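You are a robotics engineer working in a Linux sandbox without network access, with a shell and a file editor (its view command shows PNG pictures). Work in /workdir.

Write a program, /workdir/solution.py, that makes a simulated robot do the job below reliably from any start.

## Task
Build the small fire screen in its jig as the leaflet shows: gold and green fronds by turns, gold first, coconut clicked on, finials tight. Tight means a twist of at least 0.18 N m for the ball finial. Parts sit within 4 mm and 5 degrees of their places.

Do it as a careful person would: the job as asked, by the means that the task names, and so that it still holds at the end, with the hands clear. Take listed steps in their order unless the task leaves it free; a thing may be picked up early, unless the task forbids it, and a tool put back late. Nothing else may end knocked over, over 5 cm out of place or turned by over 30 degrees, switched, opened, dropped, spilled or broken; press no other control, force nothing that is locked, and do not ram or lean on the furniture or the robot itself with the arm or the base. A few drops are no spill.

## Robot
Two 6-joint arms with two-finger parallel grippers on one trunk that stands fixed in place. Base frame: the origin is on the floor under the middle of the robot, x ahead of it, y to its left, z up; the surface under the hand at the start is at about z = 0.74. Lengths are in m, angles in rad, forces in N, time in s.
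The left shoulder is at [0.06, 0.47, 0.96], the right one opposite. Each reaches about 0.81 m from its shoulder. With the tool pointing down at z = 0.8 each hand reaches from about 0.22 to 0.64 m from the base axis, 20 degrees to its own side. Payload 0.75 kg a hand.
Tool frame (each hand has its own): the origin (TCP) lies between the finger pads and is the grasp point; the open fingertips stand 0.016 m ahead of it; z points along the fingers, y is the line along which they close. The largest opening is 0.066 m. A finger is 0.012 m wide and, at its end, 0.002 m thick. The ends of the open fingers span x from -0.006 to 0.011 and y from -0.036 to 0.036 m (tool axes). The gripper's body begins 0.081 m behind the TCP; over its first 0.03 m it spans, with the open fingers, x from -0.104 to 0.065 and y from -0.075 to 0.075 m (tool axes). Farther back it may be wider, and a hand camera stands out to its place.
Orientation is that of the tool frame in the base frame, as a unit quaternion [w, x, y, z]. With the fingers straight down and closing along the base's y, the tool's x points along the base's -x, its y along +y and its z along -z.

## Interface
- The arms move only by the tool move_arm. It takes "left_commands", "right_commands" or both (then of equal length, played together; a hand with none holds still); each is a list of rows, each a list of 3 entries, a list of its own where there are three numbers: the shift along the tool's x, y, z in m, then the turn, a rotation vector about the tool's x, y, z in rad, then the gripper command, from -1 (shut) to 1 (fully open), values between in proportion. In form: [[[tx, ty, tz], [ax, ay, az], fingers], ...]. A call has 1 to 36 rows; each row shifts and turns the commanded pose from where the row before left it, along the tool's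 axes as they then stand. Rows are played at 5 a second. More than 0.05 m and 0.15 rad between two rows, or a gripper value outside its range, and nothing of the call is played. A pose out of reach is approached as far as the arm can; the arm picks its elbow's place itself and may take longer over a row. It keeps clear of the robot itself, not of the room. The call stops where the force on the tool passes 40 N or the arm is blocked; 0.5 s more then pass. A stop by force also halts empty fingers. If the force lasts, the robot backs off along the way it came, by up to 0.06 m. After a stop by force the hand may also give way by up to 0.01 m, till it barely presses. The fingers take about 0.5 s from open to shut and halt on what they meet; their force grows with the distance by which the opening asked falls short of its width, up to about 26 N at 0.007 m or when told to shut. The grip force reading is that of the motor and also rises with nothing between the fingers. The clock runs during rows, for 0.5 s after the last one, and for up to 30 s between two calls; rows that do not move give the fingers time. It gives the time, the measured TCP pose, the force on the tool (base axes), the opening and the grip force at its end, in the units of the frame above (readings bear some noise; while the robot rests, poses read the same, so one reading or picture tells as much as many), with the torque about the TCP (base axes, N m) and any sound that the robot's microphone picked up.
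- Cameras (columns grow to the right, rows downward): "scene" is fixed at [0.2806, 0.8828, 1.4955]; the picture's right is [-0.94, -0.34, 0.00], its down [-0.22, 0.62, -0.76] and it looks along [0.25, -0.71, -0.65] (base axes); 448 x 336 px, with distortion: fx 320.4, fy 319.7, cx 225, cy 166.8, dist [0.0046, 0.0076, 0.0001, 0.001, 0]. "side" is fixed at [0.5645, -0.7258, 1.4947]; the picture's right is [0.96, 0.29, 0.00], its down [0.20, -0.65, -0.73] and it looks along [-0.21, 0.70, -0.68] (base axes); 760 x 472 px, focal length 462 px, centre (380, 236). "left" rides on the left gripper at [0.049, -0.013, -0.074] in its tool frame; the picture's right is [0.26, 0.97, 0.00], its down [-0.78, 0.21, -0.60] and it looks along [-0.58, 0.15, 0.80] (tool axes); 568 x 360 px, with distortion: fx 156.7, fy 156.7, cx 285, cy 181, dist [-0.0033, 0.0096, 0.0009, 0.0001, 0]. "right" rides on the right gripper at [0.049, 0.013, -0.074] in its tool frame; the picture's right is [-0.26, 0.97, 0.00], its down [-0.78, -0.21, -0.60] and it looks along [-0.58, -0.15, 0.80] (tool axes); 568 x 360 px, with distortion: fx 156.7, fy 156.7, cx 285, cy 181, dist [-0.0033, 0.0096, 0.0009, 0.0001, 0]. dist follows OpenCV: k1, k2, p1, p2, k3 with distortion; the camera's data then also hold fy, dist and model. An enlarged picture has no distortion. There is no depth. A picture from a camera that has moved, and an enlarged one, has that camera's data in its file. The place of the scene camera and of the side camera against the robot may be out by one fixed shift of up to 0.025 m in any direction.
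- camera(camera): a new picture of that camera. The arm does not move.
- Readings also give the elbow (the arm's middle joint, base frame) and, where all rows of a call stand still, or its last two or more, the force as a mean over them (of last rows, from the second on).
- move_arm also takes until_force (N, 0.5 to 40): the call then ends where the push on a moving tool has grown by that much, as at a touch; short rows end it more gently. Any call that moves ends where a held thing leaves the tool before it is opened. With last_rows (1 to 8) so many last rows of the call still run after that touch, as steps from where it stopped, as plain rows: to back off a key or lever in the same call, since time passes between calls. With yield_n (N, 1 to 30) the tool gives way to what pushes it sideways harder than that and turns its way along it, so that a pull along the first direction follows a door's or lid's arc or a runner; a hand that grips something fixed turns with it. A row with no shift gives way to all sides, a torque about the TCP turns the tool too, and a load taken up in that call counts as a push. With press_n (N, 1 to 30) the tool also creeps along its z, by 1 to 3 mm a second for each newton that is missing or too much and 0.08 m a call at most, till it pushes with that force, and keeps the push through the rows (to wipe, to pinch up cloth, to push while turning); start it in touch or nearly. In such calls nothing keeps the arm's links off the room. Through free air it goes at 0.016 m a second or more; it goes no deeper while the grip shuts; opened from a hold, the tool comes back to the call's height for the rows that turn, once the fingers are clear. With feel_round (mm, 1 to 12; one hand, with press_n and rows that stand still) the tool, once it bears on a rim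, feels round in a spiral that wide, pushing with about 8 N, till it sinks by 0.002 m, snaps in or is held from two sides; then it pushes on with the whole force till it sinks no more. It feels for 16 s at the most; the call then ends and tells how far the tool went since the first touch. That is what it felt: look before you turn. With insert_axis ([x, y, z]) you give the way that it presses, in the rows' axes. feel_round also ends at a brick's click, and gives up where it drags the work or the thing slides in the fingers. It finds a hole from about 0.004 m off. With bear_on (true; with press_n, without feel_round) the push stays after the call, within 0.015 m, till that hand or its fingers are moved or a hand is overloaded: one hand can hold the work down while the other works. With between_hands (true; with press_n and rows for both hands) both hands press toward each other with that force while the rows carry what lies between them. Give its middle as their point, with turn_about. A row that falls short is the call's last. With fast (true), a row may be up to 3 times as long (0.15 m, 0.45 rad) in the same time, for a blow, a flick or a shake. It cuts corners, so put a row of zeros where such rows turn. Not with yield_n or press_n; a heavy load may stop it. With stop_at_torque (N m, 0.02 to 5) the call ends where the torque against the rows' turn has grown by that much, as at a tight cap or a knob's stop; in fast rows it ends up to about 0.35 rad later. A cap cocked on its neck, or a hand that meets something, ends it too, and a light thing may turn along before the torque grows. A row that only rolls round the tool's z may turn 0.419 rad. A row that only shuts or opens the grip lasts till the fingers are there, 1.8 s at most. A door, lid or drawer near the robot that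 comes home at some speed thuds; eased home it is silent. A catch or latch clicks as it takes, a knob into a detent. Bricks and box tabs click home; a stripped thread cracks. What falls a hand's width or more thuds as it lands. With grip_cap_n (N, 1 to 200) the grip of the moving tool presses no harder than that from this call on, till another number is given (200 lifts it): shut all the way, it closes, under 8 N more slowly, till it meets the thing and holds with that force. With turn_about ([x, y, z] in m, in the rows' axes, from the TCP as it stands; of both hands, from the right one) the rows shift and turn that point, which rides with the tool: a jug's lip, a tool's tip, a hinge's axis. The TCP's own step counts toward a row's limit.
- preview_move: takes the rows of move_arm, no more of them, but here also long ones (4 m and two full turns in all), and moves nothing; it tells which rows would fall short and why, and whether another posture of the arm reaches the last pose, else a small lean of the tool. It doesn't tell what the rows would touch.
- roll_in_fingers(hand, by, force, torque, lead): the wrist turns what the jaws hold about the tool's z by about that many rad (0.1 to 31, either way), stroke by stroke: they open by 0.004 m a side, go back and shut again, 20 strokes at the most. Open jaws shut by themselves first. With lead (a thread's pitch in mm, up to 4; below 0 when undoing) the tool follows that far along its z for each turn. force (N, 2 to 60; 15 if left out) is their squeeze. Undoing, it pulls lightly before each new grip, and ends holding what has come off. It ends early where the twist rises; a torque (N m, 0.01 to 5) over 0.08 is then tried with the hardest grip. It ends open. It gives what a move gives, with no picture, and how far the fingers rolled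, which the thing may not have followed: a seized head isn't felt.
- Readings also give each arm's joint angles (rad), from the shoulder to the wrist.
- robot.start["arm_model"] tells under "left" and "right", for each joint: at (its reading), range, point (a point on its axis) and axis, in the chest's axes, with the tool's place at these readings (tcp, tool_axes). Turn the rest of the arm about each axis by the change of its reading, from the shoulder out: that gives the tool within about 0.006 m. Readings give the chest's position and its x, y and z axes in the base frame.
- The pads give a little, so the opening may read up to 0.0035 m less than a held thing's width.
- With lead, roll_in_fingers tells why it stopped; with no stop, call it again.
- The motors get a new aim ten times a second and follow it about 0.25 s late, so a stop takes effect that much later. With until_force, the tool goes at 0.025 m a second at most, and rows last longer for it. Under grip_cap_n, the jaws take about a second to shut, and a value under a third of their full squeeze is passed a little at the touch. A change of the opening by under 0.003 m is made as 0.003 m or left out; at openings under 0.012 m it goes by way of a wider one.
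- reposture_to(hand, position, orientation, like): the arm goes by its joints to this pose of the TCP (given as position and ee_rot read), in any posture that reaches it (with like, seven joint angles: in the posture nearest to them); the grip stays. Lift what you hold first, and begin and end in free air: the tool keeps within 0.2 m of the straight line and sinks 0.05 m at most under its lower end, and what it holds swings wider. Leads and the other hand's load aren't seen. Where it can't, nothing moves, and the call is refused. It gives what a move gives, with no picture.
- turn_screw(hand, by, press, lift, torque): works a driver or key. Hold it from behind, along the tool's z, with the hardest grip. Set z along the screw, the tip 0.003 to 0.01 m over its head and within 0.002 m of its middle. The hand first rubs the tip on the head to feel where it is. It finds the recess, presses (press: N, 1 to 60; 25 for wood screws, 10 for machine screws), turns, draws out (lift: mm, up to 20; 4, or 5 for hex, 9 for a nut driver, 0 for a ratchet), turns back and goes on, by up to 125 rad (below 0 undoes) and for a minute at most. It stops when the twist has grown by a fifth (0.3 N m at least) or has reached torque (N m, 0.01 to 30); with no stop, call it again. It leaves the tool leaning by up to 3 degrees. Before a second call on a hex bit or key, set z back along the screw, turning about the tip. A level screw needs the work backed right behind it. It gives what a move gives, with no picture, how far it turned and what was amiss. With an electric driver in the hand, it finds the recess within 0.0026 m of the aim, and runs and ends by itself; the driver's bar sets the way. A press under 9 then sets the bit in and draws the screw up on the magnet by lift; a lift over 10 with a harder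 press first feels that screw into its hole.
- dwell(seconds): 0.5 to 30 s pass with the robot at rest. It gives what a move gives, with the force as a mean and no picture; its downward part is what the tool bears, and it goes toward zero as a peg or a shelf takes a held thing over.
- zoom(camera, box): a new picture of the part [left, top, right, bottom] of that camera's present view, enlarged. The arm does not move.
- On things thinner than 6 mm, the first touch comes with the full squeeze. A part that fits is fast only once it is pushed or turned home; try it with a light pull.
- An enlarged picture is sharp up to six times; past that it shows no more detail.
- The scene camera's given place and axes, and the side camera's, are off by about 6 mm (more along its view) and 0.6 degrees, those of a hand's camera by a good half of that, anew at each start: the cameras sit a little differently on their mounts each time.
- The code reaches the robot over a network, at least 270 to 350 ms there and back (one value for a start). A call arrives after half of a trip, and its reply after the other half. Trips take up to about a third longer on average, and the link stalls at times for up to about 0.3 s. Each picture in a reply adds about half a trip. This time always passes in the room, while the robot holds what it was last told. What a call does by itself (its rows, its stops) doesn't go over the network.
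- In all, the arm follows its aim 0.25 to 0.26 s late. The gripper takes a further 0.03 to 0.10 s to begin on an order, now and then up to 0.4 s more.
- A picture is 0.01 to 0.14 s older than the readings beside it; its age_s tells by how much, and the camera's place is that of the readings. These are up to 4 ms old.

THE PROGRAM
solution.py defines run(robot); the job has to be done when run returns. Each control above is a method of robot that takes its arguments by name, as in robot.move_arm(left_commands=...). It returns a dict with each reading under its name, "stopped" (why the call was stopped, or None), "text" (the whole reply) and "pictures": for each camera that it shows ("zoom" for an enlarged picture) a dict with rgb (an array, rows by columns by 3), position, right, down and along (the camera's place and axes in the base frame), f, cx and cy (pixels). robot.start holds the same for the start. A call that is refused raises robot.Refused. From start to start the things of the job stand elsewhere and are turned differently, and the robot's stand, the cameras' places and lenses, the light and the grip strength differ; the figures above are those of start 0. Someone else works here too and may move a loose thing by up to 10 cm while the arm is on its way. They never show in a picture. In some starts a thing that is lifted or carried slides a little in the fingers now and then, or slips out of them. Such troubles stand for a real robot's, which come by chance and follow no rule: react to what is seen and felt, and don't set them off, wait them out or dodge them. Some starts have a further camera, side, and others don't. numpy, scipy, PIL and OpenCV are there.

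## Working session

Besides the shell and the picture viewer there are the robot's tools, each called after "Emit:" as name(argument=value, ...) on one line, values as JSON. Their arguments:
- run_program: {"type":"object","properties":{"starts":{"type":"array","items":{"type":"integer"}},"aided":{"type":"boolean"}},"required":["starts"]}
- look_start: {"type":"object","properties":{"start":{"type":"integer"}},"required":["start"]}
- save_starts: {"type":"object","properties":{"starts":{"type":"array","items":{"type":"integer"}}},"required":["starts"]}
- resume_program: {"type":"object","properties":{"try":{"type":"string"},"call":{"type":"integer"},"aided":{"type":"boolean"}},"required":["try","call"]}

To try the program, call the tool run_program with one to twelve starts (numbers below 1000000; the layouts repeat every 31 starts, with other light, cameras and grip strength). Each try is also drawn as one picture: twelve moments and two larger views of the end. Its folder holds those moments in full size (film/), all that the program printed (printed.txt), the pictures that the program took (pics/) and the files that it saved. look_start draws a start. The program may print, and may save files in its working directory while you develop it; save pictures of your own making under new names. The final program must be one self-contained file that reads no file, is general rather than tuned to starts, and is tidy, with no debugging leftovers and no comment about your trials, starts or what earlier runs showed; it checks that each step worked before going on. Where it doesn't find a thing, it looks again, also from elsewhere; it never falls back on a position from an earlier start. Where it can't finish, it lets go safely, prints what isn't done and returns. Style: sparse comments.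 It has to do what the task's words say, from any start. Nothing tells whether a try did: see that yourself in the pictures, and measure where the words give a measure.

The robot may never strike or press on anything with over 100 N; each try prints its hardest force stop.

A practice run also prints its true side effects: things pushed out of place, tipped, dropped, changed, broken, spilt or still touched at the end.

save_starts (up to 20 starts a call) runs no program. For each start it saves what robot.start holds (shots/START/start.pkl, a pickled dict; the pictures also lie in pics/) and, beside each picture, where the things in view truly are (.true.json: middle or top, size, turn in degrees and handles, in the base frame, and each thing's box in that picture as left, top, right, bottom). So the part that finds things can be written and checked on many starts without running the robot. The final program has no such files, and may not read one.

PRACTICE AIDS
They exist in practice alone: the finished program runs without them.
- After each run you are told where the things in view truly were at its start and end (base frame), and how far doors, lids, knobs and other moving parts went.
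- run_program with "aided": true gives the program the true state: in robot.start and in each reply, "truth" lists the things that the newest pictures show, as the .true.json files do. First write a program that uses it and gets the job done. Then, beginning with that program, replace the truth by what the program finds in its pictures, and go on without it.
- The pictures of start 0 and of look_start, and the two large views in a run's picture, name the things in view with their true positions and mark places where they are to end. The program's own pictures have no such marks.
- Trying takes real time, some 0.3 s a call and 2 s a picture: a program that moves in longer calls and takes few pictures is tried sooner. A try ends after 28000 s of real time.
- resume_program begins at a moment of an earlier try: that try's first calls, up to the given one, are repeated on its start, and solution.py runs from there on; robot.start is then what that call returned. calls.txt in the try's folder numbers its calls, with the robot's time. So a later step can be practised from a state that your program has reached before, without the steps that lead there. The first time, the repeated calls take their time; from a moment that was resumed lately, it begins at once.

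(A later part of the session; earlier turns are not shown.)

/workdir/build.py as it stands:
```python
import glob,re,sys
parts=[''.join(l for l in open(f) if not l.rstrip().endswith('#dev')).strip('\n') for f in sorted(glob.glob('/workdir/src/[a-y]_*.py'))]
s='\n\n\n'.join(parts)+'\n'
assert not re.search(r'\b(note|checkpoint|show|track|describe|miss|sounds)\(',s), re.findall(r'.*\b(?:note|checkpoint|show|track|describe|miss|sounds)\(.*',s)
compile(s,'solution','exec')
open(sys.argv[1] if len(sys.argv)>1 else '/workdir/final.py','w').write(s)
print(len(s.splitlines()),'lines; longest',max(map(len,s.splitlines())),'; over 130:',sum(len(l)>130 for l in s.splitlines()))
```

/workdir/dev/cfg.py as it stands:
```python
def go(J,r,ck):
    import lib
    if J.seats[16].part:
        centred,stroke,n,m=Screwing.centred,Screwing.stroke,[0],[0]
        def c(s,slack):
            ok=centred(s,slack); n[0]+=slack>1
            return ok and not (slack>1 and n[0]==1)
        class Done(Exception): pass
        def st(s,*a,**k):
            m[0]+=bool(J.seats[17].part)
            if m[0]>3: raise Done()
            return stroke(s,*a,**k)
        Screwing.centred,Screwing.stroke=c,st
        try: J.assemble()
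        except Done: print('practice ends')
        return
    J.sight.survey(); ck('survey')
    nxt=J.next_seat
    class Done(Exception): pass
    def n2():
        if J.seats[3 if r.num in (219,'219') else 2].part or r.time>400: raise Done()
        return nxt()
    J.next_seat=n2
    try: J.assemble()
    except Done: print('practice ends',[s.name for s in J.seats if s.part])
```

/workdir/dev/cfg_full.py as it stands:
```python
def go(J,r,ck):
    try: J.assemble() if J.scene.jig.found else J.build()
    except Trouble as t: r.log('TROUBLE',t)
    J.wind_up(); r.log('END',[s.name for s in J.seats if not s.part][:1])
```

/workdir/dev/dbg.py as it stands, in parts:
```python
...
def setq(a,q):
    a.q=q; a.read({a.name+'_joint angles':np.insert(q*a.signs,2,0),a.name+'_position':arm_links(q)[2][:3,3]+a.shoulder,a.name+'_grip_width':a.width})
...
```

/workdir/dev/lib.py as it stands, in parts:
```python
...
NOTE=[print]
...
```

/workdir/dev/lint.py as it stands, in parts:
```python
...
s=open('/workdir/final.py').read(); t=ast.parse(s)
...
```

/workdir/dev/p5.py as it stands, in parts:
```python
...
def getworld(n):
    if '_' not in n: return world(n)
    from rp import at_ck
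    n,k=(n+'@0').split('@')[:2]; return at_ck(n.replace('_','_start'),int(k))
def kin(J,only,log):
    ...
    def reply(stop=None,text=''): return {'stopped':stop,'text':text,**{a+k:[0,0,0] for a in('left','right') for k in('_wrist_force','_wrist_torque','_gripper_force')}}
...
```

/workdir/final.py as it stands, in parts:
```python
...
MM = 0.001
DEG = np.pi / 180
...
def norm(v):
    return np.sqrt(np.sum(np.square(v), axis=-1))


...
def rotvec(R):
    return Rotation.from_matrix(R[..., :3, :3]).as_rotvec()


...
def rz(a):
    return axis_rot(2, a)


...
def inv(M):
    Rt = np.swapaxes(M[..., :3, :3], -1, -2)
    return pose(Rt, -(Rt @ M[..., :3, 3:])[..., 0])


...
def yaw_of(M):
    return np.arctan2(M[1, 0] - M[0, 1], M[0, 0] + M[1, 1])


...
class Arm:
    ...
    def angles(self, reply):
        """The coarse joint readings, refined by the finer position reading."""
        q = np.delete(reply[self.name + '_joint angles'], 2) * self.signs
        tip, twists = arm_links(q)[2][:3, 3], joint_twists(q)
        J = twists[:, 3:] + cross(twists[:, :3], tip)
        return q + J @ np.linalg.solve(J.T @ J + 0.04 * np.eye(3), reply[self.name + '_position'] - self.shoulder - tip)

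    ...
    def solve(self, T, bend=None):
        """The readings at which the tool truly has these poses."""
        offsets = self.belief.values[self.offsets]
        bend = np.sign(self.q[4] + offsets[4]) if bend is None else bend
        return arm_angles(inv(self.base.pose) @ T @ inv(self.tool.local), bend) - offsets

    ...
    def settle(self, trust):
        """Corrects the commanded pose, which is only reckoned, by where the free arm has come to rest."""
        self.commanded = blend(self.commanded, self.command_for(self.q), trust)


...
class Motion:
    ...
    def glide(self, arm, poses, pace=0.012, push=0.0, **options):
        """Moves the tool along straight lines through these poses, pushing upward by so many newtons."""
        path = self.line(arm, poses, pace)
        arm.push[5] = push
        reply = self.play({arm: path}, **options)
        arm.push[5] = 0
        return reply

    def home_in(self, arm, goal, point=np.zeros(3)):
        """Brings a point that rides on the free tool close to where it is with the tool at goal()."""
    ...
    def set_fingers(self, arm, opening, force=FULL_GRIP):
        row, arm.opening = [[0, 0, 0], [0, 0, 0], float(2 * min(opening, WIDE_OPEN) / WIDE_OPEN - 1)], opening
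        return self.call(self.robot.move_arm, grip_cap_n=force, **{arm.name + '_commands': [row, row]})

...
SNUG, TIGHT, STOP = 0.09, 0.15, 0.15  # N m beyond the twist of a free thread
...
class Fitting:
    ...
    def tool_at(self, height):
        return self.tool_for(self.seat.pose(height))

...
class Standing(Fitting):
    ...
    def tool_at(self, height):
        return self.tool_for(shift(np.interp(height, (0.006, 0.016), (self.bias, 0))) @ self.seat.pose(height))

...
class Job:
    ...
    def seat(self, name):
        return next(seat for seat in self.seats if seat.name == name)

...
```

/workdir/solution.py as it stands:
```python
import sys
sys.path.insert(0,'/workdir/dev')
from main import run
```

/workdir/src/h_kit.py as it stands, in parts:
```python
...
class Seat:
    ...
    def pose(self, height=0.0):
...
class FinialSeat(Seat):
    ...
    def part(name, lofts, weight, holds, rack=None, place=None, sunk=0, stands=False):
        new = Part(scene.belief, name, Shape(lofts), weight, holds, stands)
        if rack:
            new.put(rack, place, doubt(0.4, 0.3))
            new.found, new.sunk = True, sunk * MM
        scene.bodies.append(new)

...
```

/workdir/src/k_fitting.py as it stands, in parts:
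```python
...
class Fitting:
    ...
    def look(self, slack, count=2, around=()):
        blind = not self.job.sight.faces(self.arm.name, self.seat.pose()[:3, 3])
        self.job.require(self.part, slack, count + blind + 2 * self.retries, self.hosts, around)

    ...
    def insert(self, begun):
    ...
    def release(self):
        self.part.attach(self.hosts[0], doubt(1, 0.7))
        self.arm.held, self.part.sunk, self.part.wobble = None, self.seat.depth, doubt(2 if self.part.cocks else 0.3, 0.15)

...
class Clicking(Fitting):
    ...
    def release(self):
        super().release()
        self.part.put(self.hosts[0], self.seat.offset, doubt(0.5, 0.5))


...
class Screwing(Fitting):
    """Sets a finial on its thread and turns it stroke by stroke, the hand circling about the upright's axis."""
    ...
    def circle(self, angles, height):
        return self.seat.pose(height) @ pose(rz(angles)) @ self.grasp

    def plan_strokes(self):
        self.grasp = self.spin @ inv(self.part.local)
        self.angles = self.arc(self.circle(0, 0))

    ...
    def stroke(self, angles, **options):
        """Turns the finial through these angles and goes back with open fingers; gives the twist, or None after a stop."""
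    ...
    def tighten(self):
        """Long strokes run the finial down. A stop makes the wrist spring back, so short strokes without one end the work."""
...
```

Emit:
run_program(starts=[218,219])

```text
start 218: the program ran to its end; ended at 254 s after 144 calls; force stops 0; side effects: none; picture: runs/022_start218/film.png
truly, at the start (base frame, m): socketed copper rail middle [0.422, 0.014, 0.796], turned -93.0 degrees; plain copper rail middle [0.354, 0.017, 0.782], turned -93.0 degrees; arched foot middle [0.497, -0.526, 0.804], turned 176.0 degrees; copper upright middle [0.59, -0.447, 0.875], turned -97.0 degrees; arched foot middle [0.449, -0.561, 0.796], turned 175.0 degrees; copper upright middle [0.633, -0.508, 0.875], turned -97.0 degrees; brass mesh panel middle [0.524, 0.436, 0.859], turned 2.0 degrees; palm trunk middle [0.584, 0.509, 0.76], turned 166.0 degrees; drooping gold frond middle [0.648, 0.269, 0.813], turned -90.0 degrees; arching gold frond middle [0.583, 0.293, 0.799], turned -90.0 degrees; rising gold frond middle [0.512, 0.297, 0.794], turned -90.0 degrees; upright gold frond middle [0.447, 0.279, 0.816], turned -90.0 degrees; drooping green frond middle [0.637, -0.253, 0.813], turned -89.0 degrees; arching green frond middle [0.572, -0.277, 0.799], turned -90.0 degrees; rising green frond middle [0.501, -0.282, 0.794], turned -89.0 degrees; upright green frond middle [0.437, -0.264, 0.816], turned -90.0 degrees
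truly, at the end (base frame, m): socketed copper rail middle [0.564, 0.01, 0.814], turned -90.0 degrees; plain copper rail middle [0.354, 0.017, 0.782], turned -93.0 degrees; arched foot middle [0.585, -0.15, 0.797], turned -90.0 degrees; copper upright middle [0.59, -0.447, 0.875], turned -97.0 degrees; arched foot middle [0.585, 0.17, 0.797], turned 90.0 degrees; copper upright middle [0.633, -0.508, 0.875], turned -97.0 degrees; brass mesh panel middle [0.524, 0.436, 0.859], turned 2.0 degrees; palm trunk middle [0.584, 0.509, 0.76], turned 166.0 degrees; drooping gold frond middle [0.648, 0.269, 0.813], turned -90.0 degrees; arching gold frond middle [0.583, 0.293, 0.799], turned -90.0 degrees; rising gold frond middle [0.512, 0.297, 0.794], turned -90.0 degrees; upright gold frond middle [0.447, 0.279, 0.816], turned -90.0 degrees; drooping green frond middle [0.637, -0.253, 0.813], turned -89.0 degrees; arching green frond middle [0.572, -0.277, 0.799], turned -90.0 degrees; rising green frond middle [0.501, -0.282, 0.794], turned -89.0 degrees; upright green frond middle [0.437, -0.264, 0.816], turned -90.0 degrees
practice ends ['foot', 'foot', 'socketed rail']

start 219: the program ran to its end; ended at 336 s after 190 calls; force stops 0; side effects: none; picture: runs/022_start219/film.png
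truly, at the start (base frame, m): socketed copper rail middle [0.383, -0.003, 0.796], turned -89.0 degrees; plain copper rail middle [0.314, -0.005, 0.782], turned -89.0 degrees; arched foot middle [0.348, -0.528, 0.787], turned 94.0 degrees; copper upright middle [0.548, -0.409, 0.875], turned -91.0 degrees; arched foot middle [0.412, -0.462, 0.805], turned -91.0 degrees; copper upright middle [0.597, -0.464, 0.875], turned -91.0 degrees; brass mesh panel middle [0.464, 0.497, 0.859], turned 14.0 degrees; palm trunk middle [0.477, -0.003, 0.761], turned -57.0 degrees; drooping gold frond middle [0.58, 0.27, 0.813], turned -87.0 degrees; arching gold frond middle [0.514, 0.29, 0.799], turned -87.0 degrees; rising gold frond middle [0.442, 0.29, 0.794], turned -87.0 degrees; upright gold frond middle [0.379, 0.268, 0.816], turned -87.0 degrees; drooping green frond middle [0.613, -0.267, 0.813], turned -92.0 degrees; arching green frond middle [0.547, -0.289, 0.799], turned -92.0 degrees; rising green frond middle [0.476, -0.29, 0.794], turned -92.0 degrees; upright green frond middle [0.412, -0.27, 0.816], turned -92.0 degrees
truly, at the end (base frame, m): socketed copper rail middle [0.513, 0.01, 0.814], turned -90.0 degrees; plain copper rail middle [0.314, -0.005, 0.782], turned -89.0 degrees; arched foot middle [0.535, -0.15, 0.797], turned -90.0 degrees; copper upright middle [0.548, -0.409, 0.875], turned -91.0 degrees; arched foot middle [0.535, 0.17, 0.797], turned -90.0 degrees; copper upright middle [0.597, -0.464, 0.875], turned -91.0 degrees; brass mesh panel middle [0.464, 0.497, 0.859], turned 14.0 degrees; palm trunk middle [0.492, -0.063, 0.894], turned -90.0 degrees; drooping gold frond middle [0.58, 0.27, 0.813], turned -87.0 degrees; arching gold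 frond middle [0.514, 0.29, 0.799], turned -87.0 degrees; rising gold frond middle [0.442, 0.29, 0.794], turned -87.0 degrees; upright gold frond middle [0.379, 0.268, 0.816], turned -87.0 degrees; drooping green frond middle [0.613, -0.267, 0.813], turned -92.0 degrees; arching green frond middle [0.547, -0.289, 0.799], turned -92.0 degrees; rising green frond middle [0.476, -0.29, 0.794], turned -92.0 degrees; upright green frond middle [0.412, -0.27, 0.816], turned -92.0 degrees
practice ends ['foot', 'foot', 'socketed rail', 'trunk']
```

```bash
cd /workdir; ./lv 22 218 100 175 130 | head -60; echo; ./lv 22 219 130 220 130 | head -50
```

```text
102 look foot [rs] [0.8 -0.6 -0.3] [-0.1 -0. 0.1] foot:0.97 jig:0.94
102 misfit [0.24 0.14 0.12] [-0.2 -0.2 0.2] [-0. 0. -0.1]
103 ===== foot call 103 MB 207 278
103 plan socketed rail [25.07] ['fit left at [0, 15, 12] tilt 28>28 0.5 1.0']
107 look socketed rail [lr] [-0.4 0.1 0.5] [0. -0.3 0.1] socketed :0.90 rail rack:0.97
109 grip socketed rail 21.1 21.8
110 glide 2 [-0. -1.3 1.2] [-0.1 -0.3 -0.2] [0.7 -0.6 -6.3] [0.05 -0.04 0.02] 
112 look socketed rail [lr] [1.6 -1.5 2.4] [-0.6 -2.8 0.3] socketed :0.87 rail rack:0.96
116 look socketed rail [dlr] [0.5 -0.5 -1.1] [0.1 0. 0.1] socketed :0.95 foot:0.95
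119 look socketed rail [dl] [-0.7 0.3 0.6] [0.3 0.2 0.1] socketed :0.94 foot:0.93
122 glide -3 [-0.1 -2.6 8.4] [-0.3 -0.3 -0.] [-6.4 6.4 3.] [0.36 0.37 -0.14] 
122 level 0 35.5
123 glide -5 [-0.9 0.7 -3.1] [0.3 0.2 -0.1] [6.6 -3.6 -6.5] [0.12 0.1 -0.04] 
123 level 1 31.3
124 glide -3 [0. -0.9 11.2] [-0.8 -0.3 -0.1] [-5. 4.8 10.7] [0.31 0.6 -0.21] 
124 level 0 28.4
125 glide -5 [-0.1 -0.4 0.8] [-0.1 0.1 0.] [9. -5.1 -2.] [0.07 0.36 -0.3] 
125 level 1 28.2
128 look socketed rail [dl] [-0. -0.3 0.9] [0.4 -0.2 0.2] socketed :0.93 foot:0.89
128 misfit [29.4 0.48 1.14] [-0.8 -0.4 29.4] [0.6 -0.9 0.4]
129 glide -8 [-1.6 1.2 -10.7] [0.4 0.4 0.2] [12.6 -9.9 -4.3] [0.32 0.25 -0.08] 
129 level 2 17.6
130 glide -3 [0.2 -2.2 16.4] [-0.9 -0.5 -0.2] [-19.5 15.6 14.] [0.1 0.49 -0.27] 
130 level 0 16.7
131 glide -5 [-1.1 -0.1 -6.5] [0.4 0.4 -0.1] [2. -1.7 -6.6] [-0.17 -0.01 -0.06] 
131 level 1 9.1
132 glide -3 [-0.2 -0.8 1.7] [-0. 0.2 -0.1] [-4.6 4. 5.] [0.22 0.16 -0.11] 
132 level 0 1.7
133 glide -3 [-0.1 -1.1 1.6] [-0.1 0. -0.1] [-5.4 4.5 3.1] [-0.2 0.05 -0.16] 
133 level 0 1.6
136 look socketed rail [dl] [-0.1 0.2 0.4] [0.3 -0.4 0.4] socketed :0.98 foot:0.96
136 misfit [2.48 0.56 0.79] [-0.7 -0.8 2.5] [0.6 -0.5 0.1]
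137 glide -5 [-0.9 -0.7 0.8] [-0.1 -0. 0.1] [7.3 -3.9 -1.5] [0.28 0.17 -0.04] 
137 level 1 2.3
140 look socketed rail [dl] [0.1 -0.2 -0.2] [0.5 0. 0.1] socketed :0.97 foot:0.95
140 misfit [2.42 0.59 0.81] [-0.8 -0.7 2.4] [0.7 -0.5 0.1]
144 look socketed rail [lr] [1. 0.8 -1.7] [-0.5 0.7 -0.1] socketed :0.88 foot:0.94
144 misfit [0.22 0.19 0.27] [-0.3 -0.2 0.2] [-0. 0.3 -0.1]

130 look socketed rail [lr] [1.3 0. 0.8] [0.1 0.4 0.2] socketed :0.79 rail rack:0.95
134 look socketed rail [lrs] [0.2 -0.3 -1.] [0.1 0.1 -0.1] socketed :0.82 foot:0.94
137 look socketed rail [lr] [-0.3 -0. 0.1] [0. -0. 0.1] socketed :0.77 foot:0.89
139 glide 0 [-0.2 -0.5 1.3] [-0.2 -0.1 -0.2] [0.4 -0.6 -1.9] [0.19 0. 0.01] 
139 level 0 46.3
140 glide -3 [-0.8 -1.2 0.2] [-0.2 -0.1 0.1] [-0.5 0. -2.6] [-0.06 0.11 -0.04] 
140 level 0 39.6
141 glide -3 [-0.8 -1.2 -1.6] [-0. 0.3 -0.1] [-5.8 3.9 -2.9] [0.13 -0.03 0.06] 
141 level 0 27.9
142 glide -3 [-0.8 -0.8 -0.1] [-0.2 -0.1 -0.1] [-1.8 2. -1.2] [0.07 0. 0.02] 
142 level 0 11.7
143 glide -3 [-0.9 -2. 1.7] [-0.2 -0. -0.3] [-7.3 5.8 -0.6] [-0.05 -0.06 0.01] 
143 level 0 1.7
144 glide -3 [-0.6 -1.8 0.4] [-0.2 -0.2 -0.3] [-1.2 0.8 3.9] [0.13 0.12 -0.05] 
144 level 0 0.4
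147 look socketed rail [lr] [0.6 0.2 0.6] [0.4 1.2 0.2] socketed :0.85 foot:0.93
147 misfit [1.01 0.44 1.22] [-0.8 -0.2 1.] [0.3 1.2 -0.1]
151 look socketed rail [lr] [0.4 0. -1.] [-0.3 -0.3 -0.2] socketed :0.88 foot:0.94
151 misfit [-0.05 0.28 0.87] [-0.5 0. -0.] [0. 0.8 -0.2]
152 ===== socketed rail call 152 MB 258 267
152 plan trunk [10.21 inf] ['hand over left at [0, 8, 40] tilt 6>27 0.9 1.3', 'fit right at [0, 27, 80] tilt 97>47 1.2 0.7']
155 look trunk [ls] [-0. 0.4 -0.2] [0.4 -0.2 -0.1] trunk:0.95 panel rac:0.99
159 grip trunk 21.1 21.2
160 glide 0 [-0.3 -0.2 -0.5] [-0.1 -0.1 0.2] [1.3 0.6 -4.1] [0.01 -0.08 0.03] 
162 look trunk [ls] [0.6 -0.2 0.2] [-0.9 0.1 -0.] trunk:0.93 panel rac:0.97
166 look trunk [lr] [-1.6 0.9 0.2] [0.5 -0.5 0.4] trunk:0.87 rail rack:0.93
168 grip trunk 18.5 19.4
175 look trunk [rld] [0.8 -0.3 2.5] [-0.2 0. 0.3] trunk:0.91 socketed :0.91
178 look trunk [rl] [0.1 -0. -1.1] [-0.3 -0.3 -0.2] trunk:0.91 socketed :0.88
179 glide 0 [-0.7 0.2 -0.2] [-0.2 0.1 0.1] [-0.1 -0.1 -0.5] [0. -0.1 -0.01] 
179 level 0 21.9
180 glide -3 [0.2 0.6 0.8] [0.1 0.2 -0.1] [-0.6 0.1 1.4] [-0.08 0.09 0.08] 
180 level 0 15.0
181 glide -3 [-0.5 4.1 8.5] [0.6 -0.6 0.1] [0.5 1.3 5.5] [-0.04 0.04 0.09] 
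181 level 0 12.3
182 glide -5 [-4.1 1. -5.4] [-0.7 -0. 0.4] [1.9 3.2 -4.8] [-0.06 -0.06 -0.06] 
182 level 1 6.1
183 glide -3 [-2.8 2.2 -0.2] [-0. 0.2 0.] [-1. 0.9 1.9] [-0.13 0.13 0.07] 
183 level 0 -0.2
186 look trunk [rl] [1. -2.8 1.3] [-0.6 -1.5 -1.2] trunk:0.91 socketed :0.91
186 misfit [0.07 0.46 1.72] [-0.6 -0.5 0.1] [-0.3 -1.5 -0.8]
190 look trunk [rd] [0.6 0.7 0.4] [-1.1 -0.8 2.4] trunk:0.84 socketed :0.86
190 misfit [-0.28 0.69 2.76] [0.5 -1.1 -0.3] [-1.1 -1.9 1.7]
```

```bash
cd /workdir; cp dev/cfg_full.py dev/cfg.py; cat > dev/t2.py <<'EOF'
import sys
sys.path.insert(0,'/workdir/dev'); from ed import sub
sub('k_fitting',
"""        if self.height < 5 * MM or not self.centred(0.7):
            return self.centred(0.7)
        self.plan_strokes()
        poses = self.circle(self.angles[self.angles <= 0], self.height)
        self.motion.glide(self.arm, poses, push=-self.press, stop_at_torque=STOP)
        self.follow_spin()
        self.look((1.5, 1), 3)
        self.follow_spin()
        return self.centred(1.4)

    def follow_spin(self):
        self.spin = pose(rz(yaw_of(inv(self.seat.pose()) @ self.part.pose)))
""",
"""        self.plan_strokes()
        if not self.centred(0.7):
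            return False
        if self.height > 5 * MM:
            poses = self.circle(self.angles[self.angles <= 0], self.height)
            self.motion.glide(self.arm, poses, push=-self.press, stop_at_torque=STOP)
            self.look((1.5, 1), 3)
            self.spin = pose(rz(yaw_of(inv(self.seat.pose()) @ self.part.pose)))
        return self.centred(1.6)

    def go_back(self):
        poses = self.circle(self.angles, self.height)
        self.motion.glide(self.arm, poses[norm(rotvec(inv(poses) @ self.arm.tool.pose)).argmin()::-1])
        self.arm.settle(0.35)
""",
"""            if arm.held:
                self.release()
            motion.set_fingers(arm, self.opening)
        arm.settle(bool(reply['stopped']))
        poses = self.circle(self.angles, self.height)
        motion.glide(arm, poses[norm(rotvec(inv(poses) @ arm.tool.pose)).argmin()::-1])
        arm.settle(0.35)
""",
"""            motion.set_fingers(arm, self.opening)
        arm.settle(bool(reply['stopped']))
        self.go_back()
""",
"""        if not arm.held:
            motion.home_in(arm, lambda: self.circle(angles[0], self.height))
            motion.set_fingers(arm, 0)
""",
"""        motion.home_in(arm, lambda: self.circle(angles[0], self.height))
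        motion.set_fingers(arm, 0)
""",
"""        self.stroke(self.angles[self.angles <= 0], stop_at_torque=STOP)
""", "",
"""        self.plan_strokes()
        tight = self.tighten()
""",
"""        self.release()
        self.motion.set_fingers(self.arm, self.opening)
        self.go_back()
        tight = self.tighten()
""")
EOF
python dev/t2.py; python build.py; python build.py /workdir/solution.py; python dev/lint.py | head -4; sed -n '/^class Screwing/,/^FITTINGS/p' solution.py | sed -n 16,125p; cd dev; cat > t5.py <<'EOF'
from p5 import *
centred,n=Screwing.centred,[0]
def c(s,slack):
    n[0]+=1; return centred(s,slack) and n[0] not in (1,3)
Screwing.centred=c
J=getworld('36'); NOTE[0]=lambda *a:0; print(kin(J,['finial'],[]),n,[bool(s.part) for s in J.seats[-2:]])
EOF
(timeout 130 python p5.py 32 2>&1 | tail -1 | cut -c1-250 > /tmp/k1.txt &); timeout 60 python t5.py | tail -3; timeout 100 python p5.py 33 39 56 clear trunk 2>&1 | cut -c1-200; sleep 25; cat /tmp/k1.txt
```

```text
3017 lines; longest 130 ; over 130: 0
3017 lines; longest 130 ; over 130: 0
once: ['__getitem__', '__len__']
attrs never read: set()
unused in way {'daring'}
unused in resumed {'daring'}

    def circle(self, angles, height):
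        return self.seat.pose(height) @ pose(rz(angles)) @ self.grasp

    def plan_strokes(self):
        self.grasp = self.spin @ inv(self.part.local)
        self.angles = self.arc(self.circle(0, 0))

    def hover(self):
        self.plan_strokes()
        self.motion.glide(self.arm, self.circle(self.angles[self.angles >= 0][::-1], self.seat.depth + 3 * HOVER))
        self.spin = pose(rz(self.angles[0])) @ self.spin
        super().hover()

    def centred(self, slack):
        """A finial that rests on the stud's edge stands higher and farther out than one with the stud in its mouth."""
        return self.seated(self.seat.depth + (slack + 0.4 * self.retries) * MM - self.seat.misfit(self.part.pose)[1])

    def enter(self):
        """Sets the finial down and gives it a first turn without letting go."""
        for force in (3, 6):
            if self.height > self.seat.depth:
                self.motion.glide(self.arm, [self.tool_at(self.seat.depth - 4 * MM)], 0.005)
                self.shake(force)
                self.look((1.5, 1), 3)
        self.plan_strokes()
        if not self.centred(0.7):
            return False
        if self.height > 5 * MM:
            poses = self.circle(self.angles[self.angles <= 0], self.height)
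            self.motion.glide(self.arm, poses, push=-self.press, stop_at_torque=STOP)
            self.look((1.5, 1), 3)
            self.spin = pose(rz(yaw_of(inv(self.seat.pose()) @ self.part.pose)))
        return self.centred(1.6)

    def go_back(self):
        poses = self.circle(self.angles, self.height)
        self.motion.glide(self.arm, poses[norm(rotvec(inv(poses) @ self.arm.tool.pose)).argmin()::-1])
        self.arm.settle(0.35)

    def stroke(self, angles, **options):
        """Turns the finial through these angles and goes back with open fingers; gives the twist, or None after a stop."""
        arm, motion = self.arm, self.motion
        motion.home_in(arm, lambda: self.circle(angles[0], self.height))
        motion.set_fingers(arm, 0)
        try:
            reply = motion.glide(arm, self.circle(angles, self.height), push=-self.press, **options)
            if self.press > Screwing.press and not reply['stopped']:
                motion.glide(arm, [arm.tool.pose])
        finally:
            motion.set_fingers(arm, self.opening)
        arm.settle(bool(reply['stopped']))
        self.go_back()
        return None if reply['stopped'] else reply[arm.name + '_wrist_torque'][2]

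    def look_at_thread(self):
        """A finial that has caught its thread is in line with the upright, which rocks along with it."""
        upright, M = self.hosts[0], self.part.local
        self.part.put(upright, pose(rz(yaw_of(M)), M[2, 3] * EZ), doubt(0, (0, 0, 1.5)))
        upright.loosen(doubt((0.6, 0.6, 0), 0))
        self.look((0.5, 0.4))

    def tighten(self):
        """Long strokes run the finial down. A stop makes the wrist spring back, so short strokes without one end the work."""
        idle, hard, short, before = [0.09], [], 0, np.inf
        for k in range(int(45 * np.pi / max(np.ptp(self.angles), 1))):
            if k % 6 == 0:
                self.look_at_thread()
                if not self.seated(self.seat.depth + 2 * MM):
                    break
                if before - self.height < 0.55 * MM * min(np.ptp(self.angles), 1.4) and not hard:
                    self.press = min(self.press + 7, 15)  # so that the upright no longer turns along
                before = self.height
            long = self.angles[:14] if self.height < 2.5 * MM else self.angles
            twist = self.stroke(self.angles[:7]) if short else self.stroke(long, stop_at_torque=STOP)
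            excess = np.inf if twist is None else twist - np.median(idle)
            if excess < SNUG:
                idle, short = idle + [twist], max(short - 1, 0)
                continue
            if short and twist and self.height < 4.5 * MM:
                hard, self.press = hard + [excess], Screwing.press
            if np.sum(np.greater(hard, TIGHT)) > 2 or len(hard) > 8:
                return True
            short = 2
        return False

    def finish(self):
        self.release()
        self.motion.set_fingers(self.arm, self.opening)
        self.go_back()
        tight = self.tighten()
        with suppress(Trouble):
            self.job.let_go(self.arm, self.part)
        self.look_at_thread()
        if not (tight and self.seated(4.5 * MM)):
            raise Trouble('the finial is not screwed down tight')


FITTINGS = {'coconut': Clicking, 'panel': Standing, 'plain rail': Capping, 'finial': Screwing}
 sim 172 [3] [True, True]
33 [0.54 0.01] cl:R_(8s) sim 114 cpu 13
39 [0.54 0.11] cl:L_(9s) sim 110 cpu 15
Traceback (most recent call last):
  File "/workdir/dev/p5.py", line 60, in <module>
    J=getworld(n); NOTE[0]=print if len(ns)==1 else lambda *a:0; t=time.time()
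  File "/workdir/dev/p5.py", line 5, in getworld
    if '_' not in n: return world(n)
                            ~~~~~^^^
  File "/workdir/dev/p1.py", line 9, in world
    f=f'/workdir/ck/w{n}.pkl'; r=Fake(f'007_start{n}'); J=Job(r); S=J.scene
                                 ~~~~^^^^^^^^^^^^^^^^^
  File "/workdir/dev/p1.py", line 6, in __init__
    s.cs=calls(run); s.start=s.cs[0]['r']; s.k=0
         ~~~~~^^^^^
  File "/workdir/dev/lib.py", line 11, in calls
    out=[];f=open(f'/workdir/runs/{run}/calls.pkl','rb')
             ~~~~^^^^^^^^^^^^^^^^^^^^^^^^^^^^^^^^^^^^^^^
FileNotFoundError: [Errno 2] No such file or directory: '/workdir/runs/007_start56/calls.pkl'
```

```bash
cd /workdir/dev; cat > t5.py <<'EOF'
from p5 import *
centred,n=Screwing.centred,[0]
def c(s,slack):
    n[0]+=1; ok=centred(s,slack) and n[0] not in (1,3); print(n,slack,ok,round(s.height*1e3,1),(s.angles[[0,-1]]/DEG).round()); return ok
Screwing.centred=c
Screwing.shake=lambda s,f:setq(s.arm,s.arm.solve(s.tool_at(.0074)))
for w in ('36','44'):
    J=getworld(w); NOTE[0]=lambda *a:0; print(kin(J,['finial'],[]),[bool(s.part) for s in J.seats[-2:]])
EOF
timeout 60 python t5.py | tail -16; cat /tmp/k1.txt; cd ..; rm -rf dev/src_023; cp -r src dev/src_023; cp solution.py dev/solution_023.py; cmp solution.py final.py; grep -cE "note\(|show\(|checkpoint|track\(|pickle|#dev" solution.py; pgrep -af "p5.py"
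```

```text
[1] 0.7 False 7.4 [   0. -120.]
[2] 0.7 True 7.4 [   0. -120.]
[3] 1.6 False 7.4 [   0. -120.]
[4] 0.7 True 7.4 [   0. -120.]
[5] 1.6 True 7.4 [   0. -120.]
[6] 0.7 True 7.4 [  0. -78.]
[7] 1.6 True 7.4 [  0. -78.]
 sim 215 [True, True]
0
17767 timeout 130 python p5.py 32
Traceback (most recent call last):
  File "/workdir/dev/t5.py", line 8, in <module>
    J=getworld(w); NOTE[0]=lambda *a:0; print(kin(J,['finial'],[]),[bool(s.part) for s in J.seats[-2:]])
  File "/workdir/dev/p5.py", line 5, in getworld
    if '_' not in n: return world(n)
                            ~~~~~^^^
  File "/workdir/dev/p1.py", line 9, in world
    f=f'/workdir/ck/w{n}.pkl'; r=Fake(f'007_start{n}'); J=Job(r); S=J.scene
                                 ~~~~^^^^^^^^^^^^^^^^^
  File "/workdir/dev/p1.py", line 6, in __init__
    s.cs=calls(run); s.start=s.cs[0]['r']; s.k=0
         ~~~~~^^^^^
  File "/workdir/dev/lib.py", line 11, in calls
    out=[];f=open(f'/workdir/runs/{run}/calls.pkl','rb')
             ~~~~^^^^^^^^^^^^^^^^^^^^^^^^^^^^^^^^^^^^^^^
FileNotFoundError: [Errno 2] No such file or directory: '/workdir/runs/007_start44/calls.pkl'
```

```bash
for i in $(seq 40); do pgrep -f "p5.py 32" >/dev/null && [ ! -s /tmp/k1.txt ] && sleep 1; done; cat /tmp/k1.txt
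```

```text
32 [0.59 0.02] argo:L>RkL(10s) rigo:L>RkL(11s) upgo:L>RkL(12s) plra:4.5 ('l', [0.45, -0.38, -0.81], [87.0, 190.0]) 0.4 ('l', [1.0, -0.0, 0.0], [120.0, 163.0]) L sim 1319 cpu 81
```

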